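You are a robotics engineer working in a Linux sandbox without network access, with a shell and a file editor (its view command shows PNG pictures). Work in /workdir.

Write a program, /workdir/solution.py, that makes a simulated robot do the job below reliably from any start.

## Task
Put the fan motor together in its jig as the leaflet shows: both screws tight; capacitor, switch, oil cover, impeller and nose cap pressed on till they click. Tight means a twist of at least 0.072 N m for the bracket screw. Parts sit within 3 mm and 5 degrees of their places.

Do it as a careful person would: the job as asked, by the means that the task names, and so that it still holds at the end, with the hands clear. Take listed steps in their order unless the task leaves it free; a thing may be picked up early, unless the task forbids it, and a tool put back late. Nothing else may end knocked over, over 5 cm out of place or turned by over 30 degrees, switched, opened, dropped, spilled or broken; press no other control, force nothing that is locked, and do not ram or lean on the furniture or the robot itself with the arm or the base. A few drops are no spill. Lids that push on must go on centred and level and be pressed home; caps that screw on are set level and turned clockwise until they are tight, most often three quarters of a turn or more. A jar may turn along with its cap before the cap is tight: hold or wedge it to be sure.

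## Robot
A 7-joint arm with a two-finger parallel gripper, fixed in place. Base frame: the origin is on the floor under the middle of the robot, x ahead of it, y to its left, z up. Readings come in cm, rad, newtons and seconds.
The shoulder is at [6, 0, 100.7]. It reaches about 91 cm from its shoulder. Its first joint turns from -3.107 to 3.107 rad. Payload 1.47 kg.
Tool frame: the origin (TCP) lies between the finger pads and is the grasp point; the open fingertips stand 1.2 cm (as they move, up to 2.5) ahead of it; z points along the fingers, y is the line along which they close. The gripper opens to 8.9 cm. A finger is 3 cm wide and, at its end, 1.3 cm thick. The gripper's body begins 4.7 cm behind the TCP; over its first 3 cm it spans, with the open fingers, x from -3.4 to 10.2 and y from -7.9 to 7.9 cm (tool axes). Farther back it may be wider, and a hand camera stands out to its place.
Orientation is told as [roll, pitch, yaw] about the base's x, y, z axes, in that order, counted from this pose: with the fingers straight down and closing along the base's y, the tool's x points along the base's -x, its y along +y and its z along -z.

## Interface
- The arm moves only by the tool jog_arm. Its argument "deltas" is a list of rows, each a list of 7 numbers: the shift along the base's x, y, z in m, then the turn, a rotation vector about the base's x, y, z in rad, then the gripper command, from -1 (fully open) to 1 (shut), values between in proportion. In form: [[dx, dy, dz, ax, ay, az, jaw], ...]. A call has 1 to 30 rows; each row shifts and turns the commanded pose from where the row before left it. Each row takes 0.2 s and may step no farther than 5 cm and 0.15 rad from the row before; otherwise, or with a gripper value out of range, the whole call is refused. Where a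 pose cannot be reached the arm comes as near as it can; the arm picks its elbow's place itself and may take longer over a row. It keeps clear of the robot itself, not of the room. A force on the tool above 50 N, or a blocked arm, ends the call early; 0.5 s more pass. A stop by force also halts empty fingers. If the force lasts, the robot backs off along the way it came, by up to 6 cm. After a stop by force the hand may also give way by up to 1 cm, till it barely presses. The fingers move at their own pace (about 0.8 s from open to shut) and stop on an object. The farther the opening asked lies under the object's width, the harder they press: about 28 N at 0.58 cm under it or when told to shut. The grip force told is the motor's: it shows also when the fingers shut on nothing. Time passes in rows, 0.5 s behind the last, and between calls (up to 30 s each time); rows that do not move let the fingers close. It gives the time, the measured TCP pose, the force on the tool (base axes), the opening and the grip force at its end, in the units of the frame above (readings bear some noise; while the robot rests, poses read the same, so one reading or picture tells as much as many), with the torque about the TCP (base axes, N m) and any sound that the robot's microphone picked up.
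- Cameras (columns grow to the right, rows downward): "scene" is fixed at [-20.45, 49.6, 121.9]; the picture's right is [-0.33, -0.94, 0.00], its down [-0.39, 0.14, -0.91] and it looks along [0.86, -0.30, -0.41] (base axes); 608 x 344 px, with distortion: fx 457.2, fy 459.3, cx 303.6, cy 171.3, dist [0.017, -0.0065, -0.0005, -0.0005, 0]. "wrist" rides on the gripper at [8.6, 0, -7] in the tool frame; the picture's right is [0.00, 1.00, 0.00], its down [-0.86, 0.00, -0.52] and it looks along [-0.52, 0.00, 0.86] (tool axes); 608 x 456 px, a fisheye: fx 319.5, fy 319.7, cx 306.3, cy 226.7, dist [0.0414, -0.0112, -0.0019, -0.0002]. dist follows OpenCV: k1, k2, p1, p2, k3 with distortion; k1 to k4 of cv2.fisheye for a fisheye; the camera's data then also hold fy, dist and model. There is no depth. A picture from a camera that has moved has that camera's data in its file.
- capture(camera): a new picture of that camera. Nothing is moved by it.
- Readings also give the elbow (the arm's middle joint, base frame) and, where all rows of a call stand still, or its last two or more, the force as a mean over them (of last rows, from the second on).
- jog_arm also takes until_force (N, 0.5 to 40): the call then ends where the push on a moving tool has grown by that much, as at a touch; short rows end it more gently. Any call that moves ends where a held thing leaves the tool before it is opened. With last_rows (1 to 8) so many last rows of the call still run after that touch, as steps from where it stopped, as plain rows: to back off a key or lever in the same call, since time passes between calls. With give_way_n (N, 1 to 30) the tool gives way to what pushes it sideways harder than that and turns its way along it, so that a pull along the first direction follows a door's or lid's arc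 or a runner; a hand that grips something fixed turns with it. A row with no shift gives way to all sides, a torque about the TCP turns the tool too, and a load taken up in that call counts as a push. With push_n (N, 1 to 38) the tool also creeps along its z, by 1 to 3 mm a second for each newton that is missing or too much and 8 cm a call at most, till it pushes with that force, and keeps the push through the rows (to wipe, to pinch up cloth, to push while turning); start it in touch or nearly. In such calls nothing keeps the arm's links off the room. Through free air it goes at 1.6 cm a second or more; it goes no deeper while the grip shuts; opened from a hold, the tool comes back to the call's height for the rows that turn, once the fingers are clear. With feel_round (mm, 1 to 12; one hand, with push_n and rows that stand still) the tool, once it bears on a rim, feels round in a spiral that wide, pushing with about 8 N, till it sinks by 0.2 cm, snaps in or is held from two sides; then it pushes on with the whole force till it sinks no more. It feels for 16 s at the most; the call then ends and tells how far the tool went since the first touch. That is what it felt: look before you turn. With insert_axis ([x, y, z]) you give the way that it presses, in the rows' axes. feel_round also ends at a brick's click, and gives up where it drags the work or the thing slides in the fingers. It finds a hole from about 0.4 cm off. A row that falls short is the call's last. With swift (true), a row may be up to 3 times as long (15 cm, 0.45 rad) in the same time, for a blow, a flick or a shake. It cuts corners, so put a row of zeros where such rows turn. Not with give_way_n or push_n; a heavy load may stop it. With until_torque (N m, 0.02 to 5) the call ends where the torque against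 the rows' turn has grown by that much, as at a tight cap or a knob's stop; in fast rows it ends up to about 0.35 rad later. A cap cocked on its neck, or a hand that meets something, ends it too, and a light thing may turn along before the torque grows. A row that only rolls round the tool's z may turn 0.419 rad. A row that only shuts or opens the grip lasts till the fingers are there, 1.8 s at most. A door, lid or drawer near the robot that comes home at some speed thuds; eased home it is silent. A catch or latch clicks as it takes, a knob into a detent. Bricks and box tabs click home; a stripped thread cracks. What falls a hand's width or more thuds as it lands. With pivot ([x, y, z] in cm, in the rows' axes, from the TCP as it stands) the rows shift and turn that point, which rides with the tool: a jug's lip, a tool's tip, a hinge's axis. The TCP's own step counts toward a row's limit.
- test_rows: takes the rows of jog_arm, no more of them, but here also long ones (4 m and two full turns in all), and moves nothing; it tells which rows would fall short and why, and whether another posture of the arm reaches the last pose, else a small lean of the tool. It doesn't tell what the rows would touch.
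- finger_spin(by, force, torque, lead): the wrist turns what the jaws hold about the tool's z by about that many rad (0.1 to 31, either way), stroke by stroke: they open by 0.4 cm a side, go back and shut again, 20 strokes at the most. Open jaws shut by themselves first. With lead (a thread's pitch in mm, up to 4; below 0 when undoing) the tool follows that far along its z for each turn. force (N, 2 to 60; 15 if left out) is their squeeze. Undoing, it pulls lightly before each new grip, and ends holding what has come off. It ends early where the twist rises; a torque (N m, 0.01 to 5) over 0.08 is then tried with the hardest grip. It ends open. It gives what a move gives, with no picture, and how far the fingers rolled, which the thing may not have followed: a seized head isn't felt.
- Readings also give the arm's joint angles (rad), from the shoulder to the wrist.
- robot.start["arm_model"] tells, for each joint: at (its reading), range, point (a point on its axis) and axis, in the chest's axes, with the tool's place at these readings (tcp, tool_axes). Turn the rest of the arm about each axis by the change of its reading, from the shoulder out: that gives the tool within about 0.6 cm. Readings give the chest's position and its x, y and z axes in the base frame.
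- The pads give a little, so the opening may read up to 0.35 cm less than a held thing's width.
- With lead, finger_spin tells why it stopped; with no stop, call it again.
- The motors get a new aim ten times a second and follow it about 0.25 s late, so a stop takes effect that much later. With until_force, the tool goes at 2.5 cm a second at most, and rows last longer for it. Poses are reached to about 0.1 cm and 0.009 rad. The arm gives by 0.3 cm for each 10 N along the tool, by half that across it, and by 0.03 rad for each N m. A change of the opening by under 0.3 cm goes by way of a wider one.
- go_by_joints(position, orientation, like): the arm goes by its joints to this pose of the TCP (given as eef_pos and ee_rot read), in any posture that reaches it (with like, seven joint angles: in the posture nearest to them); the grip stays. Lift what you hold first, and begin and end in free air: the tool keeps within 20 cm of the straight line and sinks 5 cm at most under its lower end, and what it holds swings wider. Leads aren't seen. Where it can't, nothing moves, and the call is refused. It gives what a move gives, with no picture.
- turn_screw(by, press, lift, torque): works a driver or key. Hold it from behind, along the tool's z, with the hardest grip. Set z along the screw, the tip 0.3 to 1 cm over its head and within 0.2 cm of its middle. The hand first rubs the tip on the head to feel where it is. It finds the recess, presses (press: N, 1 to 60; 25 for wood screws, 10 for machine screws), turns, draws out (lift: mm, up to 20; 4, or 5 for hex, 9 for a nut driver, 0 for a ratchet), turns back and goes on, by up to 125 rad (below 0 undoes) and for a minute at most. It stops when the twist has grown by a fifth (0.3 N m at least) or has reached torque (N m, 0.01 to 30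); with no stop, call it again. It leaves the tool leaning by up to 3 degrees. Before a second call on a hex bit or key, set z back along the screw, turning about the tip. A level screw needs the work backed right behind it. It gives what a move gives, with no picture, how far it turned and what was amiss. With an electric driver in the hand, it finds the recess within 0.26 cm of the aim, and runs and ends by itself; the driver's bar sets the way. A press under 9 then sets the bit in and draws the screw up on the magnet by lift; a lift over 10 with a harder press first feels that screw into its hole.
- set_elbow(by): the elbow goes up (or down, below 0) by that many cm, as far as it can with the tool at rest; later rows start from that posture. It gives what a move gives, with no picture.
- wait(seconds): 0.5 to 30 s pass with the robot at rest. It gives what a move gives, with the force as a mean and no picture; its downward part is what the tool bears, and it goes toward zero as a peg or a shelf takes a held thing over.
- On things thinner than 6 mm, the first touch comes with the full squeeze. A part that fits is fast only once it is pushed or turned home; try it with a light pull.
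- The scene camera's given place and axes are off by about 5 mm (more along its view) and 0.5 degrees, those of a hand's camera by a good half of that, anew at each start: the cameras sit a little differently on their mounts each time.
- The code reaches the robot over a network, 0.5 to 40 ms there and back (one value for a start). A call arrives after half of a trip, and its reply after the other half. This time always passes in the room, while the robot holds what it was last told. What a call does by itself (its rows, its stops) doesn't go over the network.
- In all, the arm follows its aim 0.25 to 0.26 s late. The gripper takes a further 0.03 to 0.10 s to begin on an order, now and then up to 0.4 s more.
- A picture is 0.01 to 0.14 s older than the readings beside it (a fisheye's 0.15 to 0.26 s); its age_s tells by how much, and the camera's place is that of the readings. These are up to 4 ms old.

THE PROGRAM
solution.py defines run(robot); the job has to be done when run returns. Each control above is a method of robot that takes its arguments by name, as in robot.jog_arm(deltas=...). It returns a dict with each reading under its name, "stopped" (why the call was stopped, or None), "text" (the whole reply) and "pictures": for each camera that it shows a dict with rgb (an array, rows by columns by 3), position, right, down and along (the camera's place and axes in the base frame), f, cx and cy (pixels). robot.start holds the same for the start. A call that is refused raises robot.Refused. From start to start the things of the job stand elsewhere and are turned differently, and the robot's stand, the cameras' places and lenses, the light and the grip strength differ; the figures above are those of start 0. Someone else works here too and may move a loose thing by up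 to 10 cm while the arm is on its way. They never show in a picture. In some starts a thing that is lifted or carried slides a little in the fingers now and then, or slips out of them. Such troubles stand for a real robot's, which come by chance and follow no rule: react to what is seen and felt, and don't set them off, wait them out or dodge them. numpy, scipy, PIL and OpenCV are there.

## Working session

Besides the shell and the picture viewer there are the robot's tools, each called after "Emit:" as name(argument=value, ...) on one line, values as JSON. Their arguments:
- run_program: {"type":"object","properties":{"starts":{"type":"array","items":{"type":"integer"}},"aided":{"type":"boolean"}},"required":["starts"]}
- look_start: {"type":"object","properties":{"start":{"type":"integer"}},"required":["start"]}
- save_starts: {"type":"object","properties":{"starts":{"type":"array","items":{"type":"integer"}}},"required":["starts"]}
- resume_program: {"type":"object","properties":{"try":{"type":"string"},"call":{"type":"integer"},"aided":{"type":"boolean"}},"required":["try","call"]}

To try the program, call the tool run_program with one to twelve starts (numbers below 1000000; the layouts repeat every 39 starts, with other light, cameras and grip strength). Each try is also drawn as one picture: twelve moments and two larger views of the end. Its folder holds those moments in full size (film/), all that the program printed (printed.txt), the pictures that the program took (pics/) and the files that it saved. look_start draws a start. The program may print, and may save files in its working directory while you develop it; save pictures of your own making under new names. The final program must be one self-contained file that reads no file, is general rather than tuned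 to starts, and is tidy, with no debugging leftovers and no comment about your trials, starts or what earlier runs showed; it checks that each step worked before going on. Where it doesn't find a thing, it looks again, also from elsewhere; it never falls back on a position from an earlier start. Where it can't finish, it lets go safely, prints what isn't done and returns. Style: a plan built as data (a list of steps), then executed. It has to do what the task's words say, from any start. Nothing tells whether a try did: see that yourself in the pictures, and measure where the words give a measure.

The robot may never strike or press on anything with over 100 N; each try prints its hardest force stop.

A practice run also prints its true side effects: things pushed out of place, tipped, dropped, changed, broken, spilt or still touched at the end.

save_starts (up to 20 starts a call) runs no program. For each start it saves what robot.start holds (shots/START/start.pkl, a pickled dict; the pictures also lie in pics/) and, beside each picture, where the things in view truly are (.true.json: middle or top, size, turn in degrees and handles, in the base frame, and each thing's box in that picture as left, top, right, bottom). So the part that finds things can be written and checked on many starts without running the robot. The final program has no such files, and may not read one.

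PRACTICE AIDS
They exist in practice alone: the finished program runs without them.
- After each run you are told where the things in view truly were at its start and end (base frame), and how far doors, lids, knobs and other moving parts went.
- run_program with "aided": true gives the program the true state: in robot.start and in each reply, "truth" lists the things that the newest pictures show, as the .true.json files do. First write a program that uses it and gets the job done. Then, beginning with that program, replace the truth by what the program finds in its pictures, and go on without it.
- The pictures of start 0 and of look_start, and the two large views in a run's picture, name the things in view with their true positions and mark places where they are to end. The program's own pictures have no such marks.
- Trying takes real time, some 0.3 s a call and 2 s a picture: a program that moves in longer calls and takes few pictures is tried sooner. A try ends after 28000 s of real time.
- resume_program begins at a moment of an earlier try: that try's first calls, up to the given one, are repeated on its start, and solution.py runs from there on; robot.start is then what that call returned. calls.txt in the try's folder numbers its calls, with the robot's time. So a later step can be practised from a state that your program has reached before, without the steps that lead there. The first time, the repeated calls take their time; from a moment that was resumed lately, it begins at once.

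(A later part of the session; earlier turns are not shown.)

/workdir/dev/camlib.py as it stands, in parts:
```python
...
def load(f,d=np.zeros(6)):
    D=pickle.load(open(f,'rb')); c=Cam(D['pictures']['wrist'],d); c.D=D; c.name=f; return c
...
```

```bash
cd /workdir && cat src/70_cell.py; cat src/30_arm.py
```

```text
# ---------------------------------------------------------------- looking and getting about

# Views of the whole bench: the spot in the jig's axes, the distance, and the hand's bearing and tilt in degrees.
SURVEY = [((u, v), 28, 90, 20) for u, v in ((-21, -2), (-7, -2), (7, -2), (21, -2), (21, 15), (7, 15), (-7, 15), (-21, 15))]
SURVEY += [((3, 3), 25, 180, 0), ((14, 5), 25, 0, 10), ((3, 3), 25, 90, 50)]
WHOLE_BENCH = (-33, 32.5, -14, 28)
WIDE_BERTH = 1.2


class Cell:
    """What is known of the bench and of the things on it."""

    def __init__(self, robot):
        self.arm, self.chance = Arm(robot), np.random.default_rng(0)
        self.mount, self.green, self.room = np.eye(4), None, None
        self.things, self.fitted, self.reliefs = {}, [], {}
        self.seen = []                          # the views of the last close look
        self.held, self.hold = None, None       # the thing in the hand, and its pose in the tool's axes

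    @property
    def bench(self):
        return self.room.bench

    @property
    def loose(self):
        return [t for t in self.things.values() if t.name in LOOSE and t not in self.fitted and t is not self.held]

    def others(self, *without):
        return [t for t in self.things.values() if t not in without and t is not self.held]

    def relief(self, *without):
        """The heights of all that is known, but for some things and the one in the hand."""
        things = self.others(*without)
        key = id(self.room), b"".join(thing.pose.tobytes() for thing in things)
        if key not in self.reliefs:
            self.reliefs = {**dict(list(self.reliefs.items())[-3:]), key: self.room.adding(things)}
        return self.reliefs[key]

    # ---- getting about

    def clear(self, tools, joints, margin):
        """Which of the arm's poses keep a margin from everything? With a wide one, an empty hand also
        clears whatever may have been moved into its way."""
        points, relief = hand_points(round(self.arm.opening, 1))[::2], self.relief()
        if self.held:
            points = np.r_[points, apply(self.hold, self.held.kind.shape.skin(0.5))]
        free = relief.headroom(tools, points, margin) > margin
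        free &= relief.headroom(np.eye(4), self.arm.chain.link_points(joints), 0.4) > 0.3
        if margin >= WIDE_BERTH and not self.held:
            tallest = max([apply(t.pose, t.kind.shape.skin(0.5))[:, 2].max() for t in self.loose] + [TABLE])
            floor = tallest + 0.7 if "rotor" in self.things else TABLE + 12
            free &= apply(tools, points[::4])[..., 2].min(1) > floor
        return free

    def lifts(self, tool, joints, margin):
        """Free poses that a straight move from a pose reaches, upward, inward and more upright: (cost, pose, joints)."""
        lean = turn_between(np.eye(3), shortest_turn(tool[:3, 2], -EZ))
        rightings = [0, 0.25, 0.5] if norm(lean) > 0.4 and joints[5] > 0.6 else [0]
        rise, pull, right = lattice([0, 1.5, 3.5, 6, 9, 13, 18, 24], [0, 2.5, 7], rightings).T
        inward = unit((apply(self.bench, (-2, -12, 0)) - tool[:3, 3]) * (1, 1, 0))
        tools = pose(tool[:3, 3] + np.outer(rise, EZ) + np.outer(pull, inward), turn(np.outer(right, lean)) @ tool[:3, :3])
        angles, fair = self.arm.chain.solve(tools, joints)
        fair &= self.arm.chain.leeway(angles) > 0.15
        angles[0], fair[0] = joints, True
        fair &= (np.abs(angles - joints).max(1) < 1.2) & self.clear(tools, angles, margin)
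        for i in np.flatnonzero(fair & (pull + right > 0)):
            shares = fractions(rise[i] + pull[i] + 10 * right[i], 0.7)
            fair[i] = self.clear(between(tool, tools[i], shares), joints + np.outer(shares, angles[i] - joints), 0.1).all()
        return [(rise[i] + 1.5 * pull[i] + 16 * right[i], tools[i], angles[i]) for i in np.flatnonzero(fair)]

    def swing_is_clear(self, start, end, margin):
        joints = np.linspace(start, end, 3 + int(np.abs(end - start).max() / 0.04))
        tools = self.arm.chain.forward(joints)[0]
        return self.clear(tools[::4], joints[::4], margin).all() and self.clear(tools, joints, margin).all()

    def route(self, start, goal, margin=WIDE_BERTH):
        """The lowest way between two poses of the arm: where it leaves the one, and comes down to the other."""
        ways = sorted(product(self.lifts(*start, margin), self.lifts(*goal, margin)), key=lambda way: way[0][0] + way[1][0])
        return next(((up, down) for up, down in ways[:150] if self.swing_is_clear(up[2], down[2], margin)), None)

    def next_leg(self, goal):
        """The first leg of a way to a goal, direct or by a place high over the bench, and whether it is the last."""
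        here = self.arm.aim, self.arm.joints
        hubs = self.bench @ pose([(-2, -6, 22), (-8, -12, 30)], aimed(90 * DEG, 0.0))
        for margin in (WIDE_BERTH, 0.6):
            if leg := self.route(here, goal, margin):
                return leg, margin, True
            for hub in zip(hubs, self.arm.chain.solve(hubs)[0]):
                if self.route(hub, goal, margin) and (leg := self.route(here, hub, margin)):
                    return leg, margin, False
        raise NoWay("there is no free way to a pose")

    def travel(self, goal):
        """Goes to a pose, over all that stands between."""
        arm = self.arm
        (joints,), (reached,) = arm.chain.solve(goal[None])
        for _ in range(5 * reached):
            ((rise, up, _), (_, down, angles)), margin, last = self.next_leg((goal, joints))
            if rise:
                arm.jog(up, 2.0)
            if self.swing_is_clear(arm.joints, angles, margin - 0.4):
                arm.swing(down, angles)
                if last and not np.allclose(goal, arm.aim) and arm.jog(goal, 0.5, until_force=6):
                    raise Trouble("the hand met something on its way down")
                if last:
                    return
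        raise NoWay("a pose is out of reach")

    def leave_door(self):
        """Turns the whole arm away from the door till it has room."""
        joints = self.arm.joints + np.outer(np.arange(0, 0.8, 0.1), np.eye(7)[0])
        tools = self.arm.chain.forward(joints)[0]
        points = np.concatenate([apply(tools, hand_points(WIDE_OPEN)), self.arm.chain.link_points(joints)], 1)
        if turned := apply(inverse(self.bench), points)[..., 0].max(1).clip(BENCH_RIGHT - 8).argmin():
            self.arm.swing(tools[turned], joints[turned])

    # ---- looking

    def view(self):
        view = View(self.arm.picture(), self.arm.tool, self.arm.opening, self.mount)
        if self.green is not None:
            view.paint(self.bench, self.green, self.room.leaflet)
        return view

    def look_at(self, point, distance, manner=None, unlike=(), without=()):
        """A view of a point: in a manner (bearing, tilt), or else aslant and unlike some other views."""
        bearing, tilt, further = lattice(np.arange(24) * 15 * DEG, np.arange(-25, 66, 15) * DEG, [1, 1.15, 1.35, 1.6]).T
        axes = aimed(bearing + heading(self.bench), tilt)
        rays = axes @ LENS[:3, :3] @ unit([0, -0.2, 1])
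        tools = pose(point - rays * (distance * further)[:, None] - axes @ LENS[:3, 3], axes)
        if manner:
            costs = np.abs(wrap(bearing - manner[0] * DEG)) + 2 * np.abs(tilt - manner[1] * DEG)
        else:
            sight = point + 0.3 * EZ - rays[:, None] * np.arange(0.6, 14, 0.3)[:, None]
            costs = 1.5 * np.abs(np.arccos(-rays[:, 2]) - 30 * DEG) + 0.3 * np.abs(tilt)
            costs += 2 * (self.relief(*without).headroom(np.eye(4), sight, 0.3) < 0)
            u, v, _ = apply(inverse(self.bench), point - rays * (point[2] + 1.5 - TABLE) / rays[:, 2:].clip(None, -0.1)).T
            costs += 0.8 * (np.maximum(u - BENCH_RIGHT, BENCH_FRONT - v) + 1).clip(0, 1.5)
            costs += sum(5 * (rays @ unit(point - view.eye) - 0.72).clip(0) for view in unlike)
        joints, strain = self.arm.chain.strains(tools)
        costs += 3 * (further - 1) + 0.08 * np.abs(joints - self.arm.joints).max(1) + 0.4 * strain
        order = np.argsort(costs)[:np.isfinite(costs).sum()]
        order, here = order[self.clear(tools[order], joints[order], 1.6)], (self.arm.aim, self.arm.joints)
        for i in [next((i for i in order[:3] if self.route(here, (tools[i], joints[i]))), None), *order[:20:4]]:
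            if i is not None:
                with suppress(NoWay):
                    self.travel(tools[i])
                    return self.view()
        raise Trouble("a spot cannot be looked at")

    def look_round(self, point, distance, count=2, without=()):
        views = []
        for _ in range(count):
            views.append(self.look_at(point, distance, unlike=views, without=without))
        return views

    def survey(self, turned=0):
        return [self.look_at(apply(self.bench, (*spot, 0)), distance, (bearing + turned, tilt))
                for spot, distance, bearing, tilt in SURVEY]

    def learn_bench(self):
        """Finds the bench, its fixtures and the leaflet, and the hand camera's true place. Returns the views."""
        shoulder, leaflet = self.arm.chain.shoulder, (25, 0, 0)
        bench, _ = find_bench([View(self.arm.picture("scene"))], np.zeros(2), 85, 1.0, np.arange(0, 360, 3) * DEG)
        self.room, views = Relief.of_room(bench, shoulder, leaflet, doubt=1), []
        self.leave_door()
        for half, looks in ((8, lambda: [self.look_at(apply(self.bench, (2, 0, 0)), 36, (90, 20))]), (2, self.survey)):
            views += looks()
            yaws = heading(bench) + np.arange(-6, 7) * half * 0.2 * DEG
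            bench, match = find_bench(views, bench[:2, 3], half, 0.4, yaws)
            if match < 1:
                raise Trouble("the jig is not to be seen")
            self.room = Relief.of_room(bench, shoulder, leaflet, doubt=1.5)
        fixtures = [Thing(name, kind, bench @ pose((*place, 0))) for name, (kind, place) in FIXTURES.items()]
        for fixture in fixtures:
            fit([fixture], views, fixtures, (1, 1, 0, 0, 0, 0.1), (8, 6, 6, 4, 4, 3))
        for _ in range(5):
            before, self.mount = self.mount, calibrate(fixtures, views, fixtures, self.mount, (4, 3, 2, 2, 1.5, 1))
            if np.abs(self.mount - before).max() < 0.01:
                break
        self.things, bench = {fixture.name: fixture for fixture in fixtures}, fixtures[0].pose
        self.green = bench_green(views, bench)
        self.room = Relief.of_room(bench, shoulder, find_leaflet(views, bench, self.green))
        for view in views:
            view.paint(bench, self.green, self.room.leaflet)
        return views

    # ---- finding

    def ground(self, thing=None):
        """What loose things may rest on."""
        firm = [t for t in self.others(thing) if t.name in FIXTURES or t in self.fitted]
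        return Relief(self.bench, self.room.leaflet).adding(firm)

    def area_round(self, point, radius):
        u, v, _ = apply(inverse(self.bench), point)
        return u - radius, u + radius, v - radius, v + radius

    def candidates(self, name, views, area):
        """Where a thing may be: the best fit at each of several places, the best first."""
        old, places = self.things.get(name), []
        for score, thing in find(name, LOOSE[name], views, self.others(old), self.ground(old), area, self.chance):
            if all(norm(thing.middle - other.middle) > 1.5 for _, other in places):
                places.append((score, thing))
        return places

    def take_stock(self, views):
        """Finds the loose things: first those that are plain to see, then the rest by a closer look."""
        for name in LOOSE:
            found = self.candidates(name, views, WHOLE_BENCH)
            best, rival = [*(score for score, _ in found), 0, 0][:2]
            if best > (0.36 if LOOSE[name] is SCREW else min(SURE, max(0.13, 2 * rival))):
                self.things[name] = found[0][1]
        for name in LOOSE:
            if name not in self.things:
                self.search(name, views, WHOLE_BENCH)

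    def examine(self, thing):
        """Looks closely where a thing is thought to be, from more sides while in doubt, and fits it anew.
        Tells whether it is there."""
        known, best = self.things.get(thing.name), thing
        distance = 13 + 1.2 * thing.kind.size
        views = self.look_round(thing.middle, distance, 1 + (thing.kind is SCREW), [known])
        while len(views) < 4:
            views.append(self.look_at(best.middle, distance, unlike=views, without=[known]))
            same = Thing(thing.name, thing.kind, best.pose)
            found = [(1.03 * settle(same, views, self.others(known), self.ground(known)), same)]
            found += self.candidates(thing.name, views, self.area_round(thing.middle, thing.kind.size + 2.5))
            score, best = max(found, key=first)
            if not 0.3 * SURE < score < SURE:
                break
        if score < (0.5 if thing.kind in (SCREW, SCREWDRIVER) else 0.65) * SURE:
            return False
        self.things.setdefault(thing.name, thing).pose = best.pose
        self.seen = views
        return True

    def search(self, name, views, area):
        """Examines the places in an area where a thing may be, till it is found."""
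        return any(self.examine(thing) for _, thing in self.candidates(name, views, area)[:4])

    def locate(self, name):
        """Makes sure of where a thing is; if it has gone, looks round its place, then all over the bench."""
        thing = self.things.get(name)
        if thing and (self.examine(thing) or self.search(name, self.look_round(thing.middle * (1, 1, 0) + TABLE * EZ, 28, 3),
                                                         self.area_round(thing.middle, 16))):
            return thing
        for turned in (-45, 45):
            if self.search(name, self.survey(turned), WHOLE_BENCH):
                return self.things[name]
        raise Trouble(f"the {name} is not to be found")

    def gone(self, thing, views):
        """Do the views show that a thing is not where it was?"""
        spots = apply(thing.pose, thing.kind.probes[0])
        views = [view for view in best_views(thing, views) if norm(view.eye - thing.middle) < 36
                 and len(view.unhidden(spots, self.others(thing))) > 0.5 * len(spots)]
        return bool(views) and colour_match(thing, views, self.others(thing)) < 0.13


# ---------------------------------------------------------------- the arm and its hand

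WIDE_OPEN = 8.85
LENS = pose((8.6, 0, -7), turn(-31.2 * DEG * EY) @ turn(90 * DEG * EZ))


def fingertip(opening):
    """How far the fingertips stand ahead of the TCP."""
    return np.sqrt(5.5 ** 2 - (opening / 2 - 0.9035) ** 2) - 3.004


def aimed(bearing, tilt):
    """Tool axes with the camera's side towards a bearing and the fingers leaning that way by a tilt."""
    return turn(np.multiply.outer(bearing, EZ)) @ turn(np.multiply.outer(tilt, -EY)) @ np.diag([1.0, -1, -1])


@cache
def fingers(opening):
    side, tip = opening / 2, fingertip(opening)
    return Shape(mirrored([(-1.52, 1.52, side, side + 1.3, tip - 1.3, tip),
                           (-1.52, 1.52, side, side + 1.7, tip - 3.8, tip - 1.3),
                           (-1.52, 1.52, side + 0.3, min(side + 4.3, 4.9 + 0.68 * side), tip - 7, tip - 3.8)], axis=1))


PALM = Shape([(-3.5, 3.5, -6.3, 6.3, -15, -4.6), (3.5, 11.1, -2.8, 2.8, -14, -6.5), (-6, -3.5, -2, 2, -13.5, -9.8)],
             [(0, 0, 4.3, -28, -15)])
JOINT = Shape(balls=[(0, 5.7)])


@cache
def hand_points(opening):
    """Points on the hand, in the tool's axes."""
    return np.concatenate([fingers(opening).skin(0.5), PALM.skin(1.3)]).astype(np.float32)


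class Chain:
    """The arm's kinematics. Solutions twist the upper arm and the forearm as little as they can;
    where the last joint would meet its stop, the elbow swings to the left, away from the door."""

    ROLLS = -2.7, 2.45

    def __init__(self, start):
        model = start["arm_model"]
        chest = pose(start["chest position"], np.transpose(start["chest axes"]))
        self.home, self.range = np.array(model["at"]), np.array(model["range"])
        self.points, self.axes = apply(chest, model["point"]), unit(model["axis"]) @ chest[:3, :3].T
        self.tool = chest @ pose(model["tcp"], np.transpose(model["tool_axes"]))
        self.shoulder = self.points[0]

    def forward(self, joints):
        """The tool's poses, and the joints' places and axes, for rows of joint angles."""
        frame, points, axes = np.tile(np.eye(4), (len(joints), 1, 1)), [], []
        for point, axis, angle in zip(self.points, self.axes, (joints - self.home).T):
            points.append(apply(frame, point))
            axes.append(frame[:, :3, :3] @ axis)
            r = turn(np.outer(angle, axis))
            frame = frame @ pose(point - r @ point, r)
        return frame @ self.tool, np.stack(points, 1), np.stack(axes, 1)

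    def guess(self, tools):
        """Rough joint angles for tool poses, with the elbow up."""
        wrist = apply(tools, -25 * EZ) - self.shoulder
        bearing = np.arctan2(wrist[:, 1], wrist[:, 0])
        lift = ((norm(wrist[:, :2]) - 33) / 32).clip(-0.2, 1.2)
        ahead, left, up = (turn(np.outer(-bearing, EZ)) @ tools[:, :3, 2:3])[..., 0].T
        below = -ahead * np.cos(lift) - up * np.sin(lift)
        bend = np.copysign(np.arcsin(np.hypot(left, below).clip(0, 1)), below)
        twist = np.arctan2(left * np.sign(bend), np.abs(below) + 0.1)
        joints = np.c_[bearing, 0.4 + 0.3 * lift, 0 * lift, 2.4 - 0.7 * lift, twist, bend, 0 * lift]
        roll = self.forward(joints)[0][:, :3, :2].swapaxes(1, 2) @ tools[:, :3, :2]
        joints[:, 6] = np.arctan2(roll[:, 1, 0] - roll[:, 0, 1], roll[:, 0, 0] + roll[:, 1, 1])
        return joints

    def solve(self, tools, seed=None):
        """Joint angles for a stack of tool poses, and which of them the arm reaches."""
        joints = self.guess(tools) if seed is None else np.zeros((len(tools), 7)) + seed
        busy, miss, liked = np.arange(len(tools)), np.ones(len(tools)), np.eye(7)[6] * self.ROLLS[1]
        for _ in range(30):
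            if seed is None:
                joints[joints[:, 6] < self.ROLLS[0], 6] += 2 * np.pi
            reached, points, axes = self.forward(joints[busy])
            error = np.c_[(tools[busy, :3, 3] - reached[:, :3, 3]) / 30, turn_between(reached, tools[busy])]
            slope = np.concatenate([cross(axes, reached[:, None, :3, 3] - points) / 30, axes], 2)
            springs = np.array([0, 0, 8e-4, 0, 1.5e-4, 0, 0]) + np.outer(joints[busy, 6] > self.ROLLS[1], liked) * 2e-3
            pull = slope @ error[..., None] + (springs * (liked - joints[busy]))[..., None]
            step = np.linalg.solve(slope @ slope.swapaxes(1, 2) + (springs[..., None] + 3e-4) * np.eye(7), pull)[..., 0]
            size = np.abs(step).max(1)
            joints[busy] += step * np.minimum(1, 0.4 / (size + 1e-9))[:, None]
            miss[busy] = norm(error)
            busy = busy[size > 4e-3]
            if not len(busy):
                break
        return joints, (miss < 8e-3) & (joints[:, 3] > 0.5) & (self.leeway(joints) > 0.06)

    def leeway(self, joints):
        return np.minimum(joints - self.range[:, 0], self.range[:, 1] - joints).min(1)

    def strains(self, tools, seed=None):
        """Joint angles for tool poses, and how awkward they are; without end where they leave no room to move."""
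        joints, reached = self.solve(tools, seed)
        _, _, upper, elbow, fore, bend, roll = np.abs(joints).T
        easy = reached & (self.leeway(joints) > 0.18) & (elbow > 0.72) & (upper < 0.8) & (fore < 2.1) & (roll < 2.75)
        strain = 0.03 * roll + upper + 2 * (np.abs(elbow - 1.9) - 0.8).clip(0) + 4 * (0.9 - elbow).clip(0) + (0.25 - bend).clip(0)
        return joints, np.where(easy, strain, np.inf)

    def link_points(self, joints):
        """Points on the wrist, the elbow and the forearm, which bulges to one side at the wrist."""
        _, points, axes = self.forward(joints)
        wrist, elbow, along, bulge = points[:, 5], points[:, 3], axes[:, 4], points[:, 5] - 5.2 * axes[:, 5]
        middles = np.stack([wrist, bulge - along, bulge - 6 * along, bulge - 11 * along, wrist - 16 * along, elbow], 1)
        return (middles[:, :, None] + JOINT.skin(2.5)).reshape(len(joints), -1, 3)


class Arm:
    """Moves the arm and keeps its last readings."""

    READINGS = np.diag([-1.0, 1, -1])

    def __init__(self, robot):
        self.robot, self.chain, self.reply = robot, Chain(robot.start), robot.start
        self.aim, self.jaw, self.clicks = self.tool, -1.0, 0

    @property
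    def tool(self):
        return pose(self.reply["eef_pos"], Rotation.from_euler("xyz", self.reply["ee_rot"]).as_matrix() @ self.READINGS)

    @property
    def joints(self):
        return np.array(self.reply["joint angles"])

    @property
    def opening(self):
        return self.reply["gripper_width"]

    def call(self, control, **arguments):
        """Works a control. Tells whether it ended at the force or the torque that was asked."""
        try:
            self.reply = getattr(self.robot, control)(**arguments)
        except self.robot.Refused as refusal:
            raise NoWay(f"the robot refused: {refusal}") from None
        self.clicks += any(line.startswith("heard") and ("snap" in line or "click" in line)
                           for line in self.reply["text"].splitlines())
        stopped = self.reply["stopped"]
        if stopped:
            self.aim = self.tool
            if "asked" not in stopped:
                raise (Slip if "left the tool" in stopped else Trouble)(stopped)
        return bool(stopped)

    def follow(self, tools, **guards):
        """Moves through poses, one to a row. Tells whether a guard ended the move."""
        before = np.r_[[self.aim], tools[:-1]]
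        rows = np.c_[(tools - before)[:, :3, 3] / 100, turn_between(before, tools), [self.jaw] * len(tools)].tolist()
        for row in range(0, len(rows), 30):
            if self.call("jog_arm", deltas=rows[row:row + 30], **guards):
                return True
        self.aim = tools[-1]
        return False

    def jog(self, goal, step=3.0, **guards):
        """Moves in a straight line. Tells whether a guard ended the move."""
        count = np.ceil(max(1, norm((goal - self.aim)[:3, 3]) / step, norm(turn_between(self.aim, goal)) / 0.14))
        return self.follow(between(self.aim, goal, np.arange(1, count + 1) / count), **guards)

    def trim(self, goal, tolerance=0.04, tries=3):
        """Takes out what the tool misses a place by."""
        for _ in range(tries):
            miss = (goal - self.tool)[:3, 3]
            if np.abs(miss).max() < tolerance or norm(miss) > 0.5:
                break
            self.jog(shifted(self.aim, miss))
        self.aim = goal

    def swing(self, goal, joints, halvings=3):
        """Moves by the joints. A wide way, or one that the robot refuses, is taken by halves, at last straight."""
        way = np.linspace(self.joints, joints, 9)
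        tools = self.chain.forward(way)[0]
        places, angles = tools[:, :3, 3], roll_pitch_yaw(goal[:3, :3] @ self.READINGS)
        aside = places - np.linspace(places[0], places[-1], 9)
        if norm(aside).max() < 16 and places[:, 2].min() > places[[0, -1], 2].min() - 4:
            with suppress(NoWay):
                self.call("go_by_joints", position=goal[:3, 3].tolist(), orientation=angles.tolist(), like=joints.tolist())
                self.aim = goal
                return
        if halvings:
            self.swing(tools[4], way[4], halvings - 1)
            self.swing(goal, joints, halvings - 1)
        else:
            self.jog(goal, 2.0)

    def grip(self, opening):
        """Opens the fingers so far; at zero they squeeze."""
        self.jaw = float(np.clip(1 - (opening + 0.05) / 4.45, -1, 1)) if opening else 1.0
        self.call("jog_arm", deltas=[[0.0] * 6 + [self.jaw]])

    def ratchet(self, angle, strokes):
        """Shuts the fingers, rolls the hand, opens them as before and rolls back, so many times."""
        roll = np.r_[0, 0, 0, self.aim[:3, 2] * angle / 4]
        rows = [[*(roll * way).tolist(), jaw] for sign, jaw in ((1, 1.0), (-1, self.jaw)) for way in (0, *[sign] * 4)]
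        for done in range(0, strokes, 3):
            self.call("jog_arm", deltas=rows * min(3, strokes - done))

    def picture(self, camera="wrist"):
        self.call("wait", seconds=0.5)
        return self.robot.capture(camera=camera)["pictures"][camera]
```

```bash
cd /workdir && cat dev/tail.py; cat dev/build.sh; grep -n "" runs/048_start51/log.txt | sed -n '/rotor/,$p' | cut -c1-400 | sed -n 1,14p; ls runs/048_start51 runs/048_start52
```

```text
# ======== dev logging (not part of the final program)
import pickle as _pk, time as _tm, traceback as _tb, os as _os
np.set_printoptions(suppress=True,precision=2,linewidth=200)
_TN={'foot bracket':'motor foot bracket','stator':'wound stator','spacer':'shaft spacer','top bracket':'motor top bracket','first screw':'bracket screw','second screw':'bracket screw','impeller':'fan impeller','capacitor':'run capacitor','switch':'speed switch','screwdriver':'green cross screwdriver'}
_G={'n':0,'calls':0,'truth':[],'cell':None,'t0':_tm.time()}
_print=print
def _L(*a): _print('  [%d]'%_G['calls'],*a,flush=True,file=open('log.txt','a'))
def print(*a,**k):
    _L('##',*a)
    if not str(a[0]).startswith('Done'): _print(*a,**k)
def _wrapm(cls,name,after=None,before=None):
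    f=getattr(cls,name)
    def g(self,*a,**k):
        if before: before(self,*a,**k)
        r=f(self,*a,**k)
        if after: after(self,r,*a,**k)
        return r
    setattr(cls,name,g)
def _loc(p): return apply(inverse(_G['cell'].bench),p).round(2)
def _err(th,P=None):
    P=th.pose if P is None else P; sk=th.kind.shape.skin(.1); c=apply(P,(sk.min(0)+sk.max(0))/2); T=[t for t in _G['truth'] if t['name']==_TN.get(th.name,th.name)]
    own='tilt %.1f'%(np.arccos(P[2,2].clip(-1,1))/DEG)
    if not T: return own
    t=min(T,key=lambda t:norm(t['centre']-c)); return own+' truth-est %s tilt %s'%((np.array(t['centre'])-c).round(2),t['tilt'])
class _Rb:
    def __init__(s,r): s.r=r; s.start=r.start; s.Refused=r.Refused
    def __getattr__(s,n):
        def f(**k):
            if _G['calls']>2200 or _tm.time()-_G['t0']>2700: raise RuntimeError('dev cap')
            try: x=getattr(s.r,n)(**k); _G['calls']+=1
            except s.r.Refused as e: _L('REFUSED',n,e,_G['cell'].arm.joints.round(2),_G['cell'].arm.tool[:3,3],{a:np.round(b,2) for a,b in k.items() if a!='deltas'}); raise
            if n=='capture': _G['truth']=x.get('truth',[])
            else:
                h=[l for l in x['text'].splitlines() if l.startswith('heard')]
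                if h: _L(h)
                if x['stopped'] and 'asked' not in x['stopped']: _L('STOP',n,x['stopped'])
            return x
        return f
def _snap(tag):
    c=_G['cell']; _pk.dump(dict(mount=c.mount,green=c.green,bench=c.bench,leaflet=c.room.leaflet,things={n:t.pose for n,t in c.things.items()},fitted=[t.name for t in c.fitted],calls=_G['calls'],start={k:v for k,v in _G['start'].items() if k!='pictures'}),open(f'state_{tag}.pkl','wb'))
_pic=Arm.picture
def _picture(self,camera='wrist'):
    p=_pic(self,camera); _G['n']+=1; c=_G['cell']
    q=self.chain.solve(self.tool[None])[0][0]
    if np.abs(q-self.joints).max()>.3 and _G['n']>1: _L('POSTURE v%d'%_G['n'],self.joints.round(1),q.round(1))
    ok,buf=cv2.imencode('.png',p['rgb'])
    _pk.dump(dict(picture={**p,'rgb':buf},tool=self.tool,opening=self.opening,truth=_G['truth'],calls=_G['calls'],things={n:t.pose for n,t in c.things.items()},held=c.held and c.held.name,hold=c.hold,fitted=[t.name for t in c.fitted]),open('v%03d.pkl'%_G['n'],'wb')); return p
Arm.picture=_picture
_wrapm(Cell,'__init__',lambda s,r,*a: _G.update(cell=s))
_wrapm(Cell,'take_stock',lambda s,r,*a:(_L('stock',[n for n in LOOSE if n not in s.things],np.round(s.room.leaflet,2),'%.0fs'%(_tm.time()-_G['t0'])),_snap('stock')))
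_settle=settle
def settle(*a,**k):
    r=_settle(*a,**k); _G['best']=max(_G.get('best',0),r); return r
_wrapm(Cell,'examine',lambda s,r,t:_L('examine',t.name,'v%d'%_G['n'],r,'%.2f'%_G['best'],_loc(s.things.get(t.name,t).middle),_err(s.things.get(t.name,t))),lambda s,t:_G.update(best=0))
_wrapm(Cell,'gone',lambda s,r,t,v: r and _L('GONE',t.name,'v%d'%_G['n']))
def _tl(T): return round(float(np.copysign(np.arccos(-T[2,2].clip(-1,1)),T[2,0])/DEG))
_wrapm(Hands,'pick',None,lambda s,t,tr:_L('pick',t.name,'cost %.1f w %.2f'%(tr.cost,tr.grips.width),'tilts',[_tl(p@tr.grip) for p in tr.poses],'gaps',tr.fits[0].gap,tr.fits[0].aside,tr.fits[1].gap,'to',_loc(tr.poses[1][:3,3]),'q7',s.arm.chain.solve(np.array(tr.poses)@tr.grip)[0][:,6].round(1)))
_fit=fit
def fit(*a,**k):
    r=_fit(*a,**k); _G.setdefault('shares',[]).append(r); return r
def _hold(s,r,*a):
    c=s.cell; d=c.hold@inverse(_G['hold']); T=s.arm.tool; m=c.held.kind.middle
    _L('hold v%d w %.2f'%(_G['n'],s.arm.opening),r,'steady %.2f slid %.2f swung %.2f'%(_G['shares'][0],max(_G['shares'][1:7]),max(_G['shares'][7:])),'moved',(apply(c.hold,m)-apply(_G['hold'],m)).round(2),(turn_between(np.eye(4),d)/DEG).round(1),_err(c.held,T@c.hold))
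_wrapm(Hands,'check_hold',_hold,lambda s,*a:(_G.update(hold=s.cell.hold,shares=[])))
_traced=traced
def traced(t,v,o):
    r=_traced(t,v,o); _L('gripped v%d'%_G['n'],'look %.2f fit %.2f n %d'%(*_G['shares'][-2:],len(r[0])),_err(t)); return r
_jog=Arm.jog
def _jog2(s,goal,*a,**k):
    r=_jog(s,goal,*a,**k)
    if 'end' in _G and k.get('until_force') and r:
        P=s.tool@s.cell_.hold if s.cell_.held else s.tool; _G['touch'].append('%s F%s'%(((P[:3,3]-_G['end'][:3,3])).round(2),np.round(s.reply['wrist_force']).astype(int)))
    return r
Arm.jog=_jog2
_lower=Hands.lower
def _lower2(s,path,step):
    _G.update(end=path[-1],touch=[]); s.arm.cell_=s.cell
    try: r=_lower(s,path,step); return r
    finally: t=_G['touch']; _G.pop('end'); _L('lower',len(t),'touches',' | '.join(t if len(t)<7 else t[:3]+t[-3:]),'-> %.2f'%s.height_over(path[-1]))
Hands.lower=_lower2
_wrapm(Hands,'screw_in',lambda s,r,t:_L('run_down',r,' '.join(_G.pop('tq',[]))))
_wrapm(Hands,'feel',lambda s,r,g,o:_G.setdefault('tq',[]).append('%s%.2f'%(('L',r) if o>1 else ('H',r+.6))))
_wrapm(Hands,'push',lambda s,r,f,d:_L('push',f,'%.2f -> sank %.2f'%(d,r)))
_wrapm(Hands,'press',lambda s,r,*a:_L('push pressed'))
def _yaws(): return [int(t['yaw']) for t in _G['cell'].arm.robot.capture(camera='wrist').get('truth',[]) if t['name']=='bracket screw'] if _G['truth'] else ''
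_follow=Arm.follow
def _follow2(s,tools,**k):
    a=s.tool; r=_follow(s,tools,**k)
    if k.get('until_torque'): _G.setdefault('tq',[]).append('%s(z%.2f w%.2f F%d)%s'%('*%d'%(norm(turn_between(a,s.tool))/DEG) if r else '-',s.tool[2,3]-tools[-1][2,3],s.opening,s.reply['finger_force'],str(_yaws()).replace(' ','')))
    return r
Arm.follow=_follow2
_wrapm(Hands,'twirl',lambda s,r,t,st,a:_L('twirl %.1f'%(a/DEG),_G.pop('tq',[])))
_wrapm(Assembly,'align',lambda s,r,st:_L('align v%d'%_G['n'],r,'%.2f'%max(_G['shares'][-20:]),'yaw %.1f'%(wrap(heading(s.cell.things[st.part].pose)-heading(s.cell.bench),120*DEG)/DEG),[wrap(t['yaw']*DEG-heading(s.cell.bench),120*DEG)/DEG for t in _G['truth'] if t['name']=='fan impeller']))
_cm=colour_match
def colour_match(*a):
    r=_cm(*a); _G.setdefault('cm',[]).append(r*_G.get('shares',[0])[-1]); return r
_insp=Assembly.inspect
def _insp2(s,st,*a):
    _G['cm']=[]; r=False
    try: _insp(s,st,*a); r=True
    finally: _G['cm'] and _L('inspect v%d'%_G['n'],st.part,r,'score %.2f'%max(_G['cm']),(inverse(s.seat(st))@s.cell.things[st.part].pose)[:3,3].round(2),_err(s.cell.things[st.part]),'foot',_loc(s.cell.things['foot bracket'].pose[:3,3])[:2])
Assembly.inspect=_insp2
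_wrapm(Assembly,'carry_out',lambda s,r,st:(_snap(st.part.replace(' ','_') if isinstance(st,Fitting) else type(st).__name__),_L('%.0fs'%(_tm.time()-_G['t0']))))
_run=run
def run(robot):
    _G['start']=robot.start
    cfg=eval(open('/workdir/tmp/resume.txt').read()) if _os.path.exists('/workdir/tmp/resume.txt') else None
    if cfg and robot.start['time']>1:
        S=_pk.load(open(cfg,'rb')); robot.start.update({k:S['start'][k] for k in ('arm_model',)}); _G['calls']=S['calls']
        def learn(c):
            c.mount,c.green=S['mount'],S['green']; c.room=Relief.of_room(S['bench'],c.arm.chain.shoulder,S['leaflet']); K={**LOOSE,**{n:k for n,(k,_) in FIXTURES.items()}}
            c.things={n:Thing(n,K[n],p) for n,p in S['things'].items()}; c.fitted=[c.things[n] for n in S['fitted']]; c.arm.grip(c.arm.opening)
        Cell.learn_bench=learn; Cell.take_stock=lambda c,v:None; PLAN[1:]=PLAN[1+max([0]+[i for i,s in enumerate(PLAN) if isinstance(s,Fitting) and s.part in S['fitted']]):]
    try: _run(_Rb(robot))
    except Exception as e: type(e).__name__=="_End" or print(_tb.format_exc(limit=-5))
#!/bin/bash
cd /workdir; if [ "$1" = final ]; then cat src/*.py > solution.py; else cat src/*.py dev/tail.py > solution.py; fi; python -c "import solution" && wc -l solution.py
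79:  [393] examine rotor v76 True 0.46 [ 7.22 -9.93  3.83] tilt 0.0 truth-est [-0.03  0.05  0.  ] tilt 0
80:  [393] pick rotor cost 0.7 w 0.98 tilts [0, 0] gaps 0.6 0.0 0.6 to [0.15 0.14 1.65] q7 [ 0.1 -0.1]
81:  [402] gripped v78 look 0.77 fit 0.58 n 47 tilt 0.1 truth-est [-0.04  0.03  0.  ] tilt 0
82:  [405] hold v79 w 1.00 True steady 0.38 slid 0.44 swung 0.47 moved [0. 0. 0.] [-0. -0. -0.] tilt 0.0 truth-est [ 0.01  0.05 -1.95] tilt 0
83:  [409] hold v80 w 0.91 True steady 0.30 slid 0.31 swung 0.45 moved [0. 0. 0.] [-0. -0. -0.] tilt 0.2 truth-est [-0.33 -0.18 -1.86] tilt 14
84:  [785] lower 96 touches [0.17 0.05 6.08] F[0 0 0] | [ 0.06 -0.05  6.09] F[0 0 0] | [-0.11  0.06  6.18] F[0 0 0] | [-0.37  0.41  0.49] F[0 0 0] | [-0.43 -0.04  0.5 ] F[ 0  0 -1] | [-0.22  0.42  0.62] F[1 0 0] -> 0.82
85:  [785] ## Trouble in fitting the rotor: the rotor does not go in.
86:  [790] POSTURE v81 [ 0.5 -0.   0.3  2.5  0.   0.7  0. ] [ 0.8 -0.  -0.   2.5  0.   0.7  0. ]
87:  [790] hold v81 w 1.01 False steady 0.18 slid 0.19 swung 0.24 moved [0. 0. 0.] [-0. -0. -0.] tilt 0.1 truth-est [-0.98 -0.98 -0.62] tilt 83
88:  [792] ## Trouble in fitting the rotor: the rotor did not meet the bench.
89:  [797] POSTURE v82 [ 0.5 -0.   0.3  2.5  0.   0.7  0. ] [ 0.8 -0.  -0.   2.5  0.   0.7  0. ]
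90:  [797] hold v82 w 1.01 False steady 0.18 slid 0.19 swung 0.25 moved [0. 0. 0.] [-0. -0. -0.] tilt 0.1 truth-est [-1.03 -0.96 -0.62] tilt 83
91:  [799] ## Trouble in fitting the rotor: the rotor did not meet the bench.
92:  [804] POSTURE v83 [ 0.5 -0.   0.3  2.5  0.   0.7  0. ] [ 0.8 -0.  -0.   2.5  0.   0.7  0. ]
runs/048_start51:
calls.txt
film
film.png
log.txt
pics
printed.txt
solution.py
state_Stocktaking.pkl
state_capacitor.pkl
state_foot_bracket.pkl
state_plain_bush.pkl
state_stator.pkl
state_stock.pkl
state_switch.pkl
v001.pkl
v002.pkl
v003.pkl
v004.pkl
v005.pkl
v006.pkl
v007.pkl
v008.pkl
v009.pkl
v010.pkl
v011.pkl
v012.pkl
v013.pkl
v014.pkl
v015.pkl
v016.pkl
v017.pkl
v018.pkl
v019.pkl
v020.pkl
v021.pkl
v022.pkl
v023.pkl
v024.pkl
v025.pkl
v026.pkl
v027.pkl
v028.pkl
v029.pkl
v030.pkl
v031.pkl
v032.pkl
v033.pkl
v034.pkl
v035.pkl
v036.pkl
v037.pkl
v038.pkl
v039.pkl
v040.pkl
v041.pkl
v042.pkl
v043.pkl
v044.pkl
v045.pkl
v046.pkl
v047.pkl
v048.pkl
v049.pkl
v050.pkl
v051.pkl
v052.pkl
v053.pkl
v054.pkl
v055.pkl
v056.pkl
v057.pkl
v058.pkl
v059.pkl
v060.pkl
v061.pkl
v062.pkl
v063.pkl
v064.pkl
v065.pkl
v066.pkl
v067.pkl
v068.pkl
v069.pkl
v070.pkl
v071.pkl
v072.pkl
v073.pkl
v074.pkl
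v075.pkl
v076.pkl
v077.pkl
v078.pkl
v079.pkl
v080.pkl
v081.pkl
v082.pkl
v083.pkl
v084.pkl
v085.pkl
v086.pkl
v087.pkl
v088.pkl

runs/048_start52:
calls.txt
film
film.png
log.txt
pics
printed.txt
solution.py
state_Stocktaking.pkl
state_capacitor.pkl
state_foot_bracket.pkl
state_plain_bush.pkl
state_rotor.pkl
state_spacer.pkl
state_stator.pkl
state_stock.pkl
state_switch.pkl
v001.pkl
v002.pkl
v003.pkl
v004.pkl
v005.pkl
v006.pkl
v007.pkl
v008.pkl
v009.pkl
v010.pkl
v011.pkl
v012.pkl
v013.pkl
v014.pkl
v015.pkl
v016.pkl
v017.pkl
v018.pkl
v019.pkl
v020.pkl
v021.pkl
v022.pkl
v023.pkl
v024.pkl
v025.pkl
v026.pkl
v027.pkl
v028.pkl
v029.pkl
v030.pkl
v031.pkl
v032.pkl
v033.pkl
v034.pkl
v035.pkl
v036.pkl
v037.pkl
v038.pkl
v039.pkl
v040.pkl
v041.pkl
v042.pkl
v043.pkl
v044.pkl
v045.pkl
v046.pkl
v047.pkl
v048.pkl
v049.pkl
v050.pkl
v051.pkl
v052.pkl
v053.pkl
v054.pkl
v055.pkl
v056.pkl
v057.pkl
v058.pkl
v059.pkl
v060.pkl
v061.pkl
v062.pkl
v063.pkl
v064.pkl
v065.pkl
v066.pkl
v067.pkl
v068.pkl
v069.pkl
v070.pkl
v071.pkl
v072.pkl
v073.pkl
v074.pkl
v075.pkl
v076.pkl
v077.pkl
v078.pkl
v079.pkl
v080.pkl
v081.pkl
v082.pkl
v083.pkl
v084.pkl
v085.pkl
v086.pkl
v087.pkl
v088.pkl
v089.pkl
v090.pkl
v091.pkl
v092.pkl
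v093.pkl
v094.pkl
v095.pkl
v096.pkl
v097.pkl
v098.pkl
v099.pkl
v100.pkl
v101.pkl
v102.pkl
v103.pkl
v104.pkl
v105.pkl
v106.pkl
v107.pkl
v108.pkl
v109.pkl
v110.pkl
v111.pkl
v112.pkl
v113.pkl
v114.pkl
v115.pkl
v116.pkl
v117.pkl
v118.pkl
v119.pkl
v120.pkl
v121.pkl
v122.pkl
```

```bash
cd /workdir && cat > dev/raw.py <<'E'
import sys,pickle,cv2,numpy as np
run=sys.argv[1]; ims=[]
for n in sys.argv[2:]:
    d=pickle.load(open(f'runs/{run}/v{int(n):03d}.pkl','rb')); im=cv2.imdecode(d['picture']['rgb'],1)[...,::-1].copy(); cv2.putText(im,n,(5,20),0,.7,(0,255,255),2); ims.append(im)
while len(ims)%2 and len(ims)>1: ims.append(ims[0]*0)
cv2.imwrite('tmp/a.png',np.vstack([np.hstack(ims[i:i+2]) for i in range(0,len(ims),2)]))
E
python dev/raw.py 048_start51 78 79 80 81; cat src/50_fit.py; sed -n '/^ROTOR/,/^[A-Z]/p' src/20_kit.py
```

```text
# ---------------------------------------------------------------- fitting shapes to pictures

@dataclass(eq=False)
class Thing:
    name: str
    kind: Kind
    pose: np.ndarray = None
    outline: tuple = None       # its edges as one picture showed them, to be looked for in place of its kind's

    @property
    def middle(self):
        return apply(self.pose, self.kind.middle)


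def visible_edges(thing, view, others):
    """Points on the edges of a thing that a view should show, and their directions, in the thing's axes."""
    if thing.outline:
        return thing.outline
    distance = norm(thing.middle - view.eye)
    spacing = next((s for s in (0.12, 0.2, 0.35) if s > distance / 110 * min(2, 0.6 + thing.kind.size / 5)), 0.6)
    points, tangents, out = thing.kind.shape.edges(apply(inverse(thing.pose), view.eye), spacing)
    placed = apply(thing.pose, points + 0.03 * out)
    kept = view.unhidden(placed, [other for other in others if other is not thing])
    return points[kept], tangents[kept]


def pulls(place, edges, view, reach):
    """Edge points in the room, their offsets in the picture, the offsets' weights and slopes."""
    points = apply(place, edges[0])
    offset, weight, slope = view.nearest_edges(points, edges[1] @ place[:3, :3].T, reach)
    weight *= np.where(points[:, 2] < TABLE + 0.1, 0.25, 1) / (1 + (2 * offset / reach) ** 2)
    return points, offset, weight, slope


def traced(thing, view, others):
    """A thing's edges, set right on those in a view."""
    points, tangents = edges = visible_edges(thing, view, others)
    if not len(points):
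        return None
    _, offset, weight, slope = pulls(thing.pose, edges, view, 5)
    points = points + (slope * (offset / norm(slope) ** 2)[:, None]) @ thing.pose[:3, :3]
    return points[weight > 0.05], tangents[weight > 0.05]


def fit(things, views, others, slack, reaches=(4, 3, 2, 1.5, 1, 1), axes=np.eye(3), about=None, worth=np.inf):
    """Moves things together till their edges lie on those in the views. The slack tells how far they may
    be off along and about the axes; a view is worth so many separate readings at most.
    Returns the share of their edges that the views bear out."""
    about, moved = things[0].middle if about is None else about, np.zeros(6)
    basis = np.kron(np.eye(2), axes)
    stiffness = np.diag(1 / np.maximum(slack, 1e-4) ** 2)
    found = shown = 0
    for round_, reach in enumerate(reaches):
        if round_ % 3 == 0:
            seen = [(thing, view, visible_edges(thing, view, others)) for thing in things for view in views]
        normal, pull, found, shown = stiffness.copy(), -stiffness @ moved, 0, 0
        for thing, view, edges in seen:
            if len(edges[0]):
                points, offset, weight, slope = pulls(thing.pose, edges, view, reach)
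                rows = np.c_[slope, cross(points - about, slope)] @ basis
                counted = weight / (reach ** 2 + 2 * weight.sum() / worth)
                normal += rows.T @ (rows * counted[:, None])
                pull += rows.T @ (counted * offset)
                found += weight.sum()
                shown += np.where(points[:, 2] < TABLE + 0.1, 0.25, 1).sum()
        step = np.linalg.solve(normal, pull)
        moved += step
        for thing in things:
            thing.pose = nudged(thing.pose, basis @ step, about)
        about = about + axes @ step[:3]
    return found / (shown + 5)


def calibrate(fixtures, views, others, mount, reaches):
    """Fits the fixtures and the camera's place on its mount together. Returns that place."""
    size = 6 + 3 * len(fixtures)
    for reach in reaches:
        normal, pull = np.eye(size) * 10, np.zeros(size)
        for view, (index, thing) in product(views, enumerate(fixtures)):
            edges = visible_edges(thing, view, others)
            if len(edges[0]) and norm(thing.middle - view.eye) < 45:
                points, offset, weight, slope = pulls(thing.pose, edges, view, reach)
                rows, axes = np.zeros((len(points), size)), view.pose[:3, :3]
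                rows[:, :6] = -np.c_[slope @ axes, cross(points - view.eye, slope) @ axes]
                rows[:, 6 + 3 * index:9 + 3 * index] = np.c_[slope[:, :2], cross(points - thing.middle, slope)[:, 2]]
                normal += rows.T @ (rows * weight[:, None])
                pull += rows.T @ (weight * offset)
        step = np.linalg.solve(normal, pull)
        mount = mount @ pose(step[:3], turn(step[3:6]))
        for view in views:
            view.pose = view.nominal @ mount
        for thing, (x, y, yaw) in zip(fixtures, step[6:].reshape(-1, 3)):
            thing.pose = nudged(thing.pose, np.array([x, y, 0, 0, 0, yaw]), thing.middle)
    return mount


def find_bench(views, middle, half, cell, yaws):
    """Where the wooden fixtures stand on the green bench, near a place: the jig's pose and how well it fits."""
    def sheet(extent):
        steps = np.arange(-extent, extent + cell / 2, cell)
        return lattice(steps, steps, [0]).reshape(len(steps), len(steps), 3)

    maps = []
    for height in (1.2, 0):
        total, count = 0, 1e-3
        for view in views:
            logs, seen = view.flatten(view.logs, sheet(half + 36) + (*middle[:2], TABLE + height))
            red, blue = logs[..., 1], logs[..., 2]
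            if height:
                match = ((red - blue - 0.35) / 0.2).clip(0, 1) * ((red - 0.05) / 0.1).clip(0, 1)
            else:
                match = ((-red - blue - 0.1) / 0.1).clip(0, 1) * (-red / 0.05).clip(0, 1)
            total, count = total + seen * (2 * match - 1), count + seen
        maps.append((total / count).astype(np.float32))
    found = []
    for yaw in yaws:
        u, v, _ = (sheet(36) @ turn(yaw * EZ)).transpose(2, 0, 1)
        off = np.min([np.maximum(np.abs(u - x) - kind.shape.boxes[0, 0, 1], np.abs(v - y) - kind.shape.boxes[0, 1, 1])
                      for kind, (x, y) in FIXTURES.values()], 0)
        beyond, near = np.maximum(u - 30, -11 - v), (u > -25) & (v < 22)
        patterns = [(off < 0, (off > 0.5) & (off < 4)), (near & (beyond < 0) & (off > 1), near & (beyond > 0) & (beyond < 6))]
        score = sum(cv2.matchTemplate(image, (yes / yes.sum() - no / no.sum()).astype(np.float32), cv2.TM_CCORR)
                    for image, (yes, no) in zip(maps, patterns))
        place = np.array(np.unravel_index(score.argmax(), score.shape)) * cell - half + middle[:2]
        found.append((pose((*place, TABLE), yaw=yaw), score.max()))
    return max(found, key=lambda entry: entry[1])


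def bench_green(views, bench):
    """The bench top's own brightness and hue in the views."""
    spots = apply(bench, lattice(np.arange(-28, 29), np.arange(-10, 23), [0]))[None]
    return np.median(np.concatenate([logs[clear > 0.99] for logs, clear in (v.flatten(v.logs, spots) for v in views)]), 0)


def find_leaflet(views, bench, green):
    """The line v = a + b u along which the leaflet's foot meets the bench, and the u of its middle."""
    u, v = np.arange(-33, 30.1, 0.5), np.arange(14, 36, 0.1)
    spots, rise = apply(bench, lattice(u, v, [0])).reshape(len(u), len(v), 3), 0
    for view in views:
        logs, clear = view.flatten(view.logs, spots)
        paper = (norm(logs[..., 1:] - green[1:]) / 0.15).clip(0, 1)
        rise += sum(np.roll(paper, -k, 1) - np.roll(paper, k, 1) for k in (1, 3, 5)) * np.roll(clear, -5, 1) * clear
    lines = lattice(np.arange(20, 30, 0.1), np.arange(-0.12, 0.12, 0.005))
    rows = ((lines[:, :1] + lines[:, 1:] * u - v[0]) / 0.1).round().astype(int)
    along = rise[np.arange(len(u)), rows]
    best = along.sum(1).argmax()
    under = np.convolve((along[best] / np.median(along[best])).clip(0, 1), np.ones(85), "valid")
    return (*lines[best], u[42 + under.argmax()])
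ROTOR = Kind(Shape(rods=[(0, 0, 0.5, 0, 1.63), (0, 0, 1.35, 1.63, 3.84), (0, 0, 0.49, 3.84, 7.32),
                         (0, 0, 0.29, 7.32, 10.6)]), ("grey",), (UPRIGHT, SIDEWAYS, (0, -1, 0.157)), 0)
SPACER = Kind(tube(0.8, 0.53, 1.02), ("red",), (UPRIGHT, SIDEWAYS), 0, True)
```

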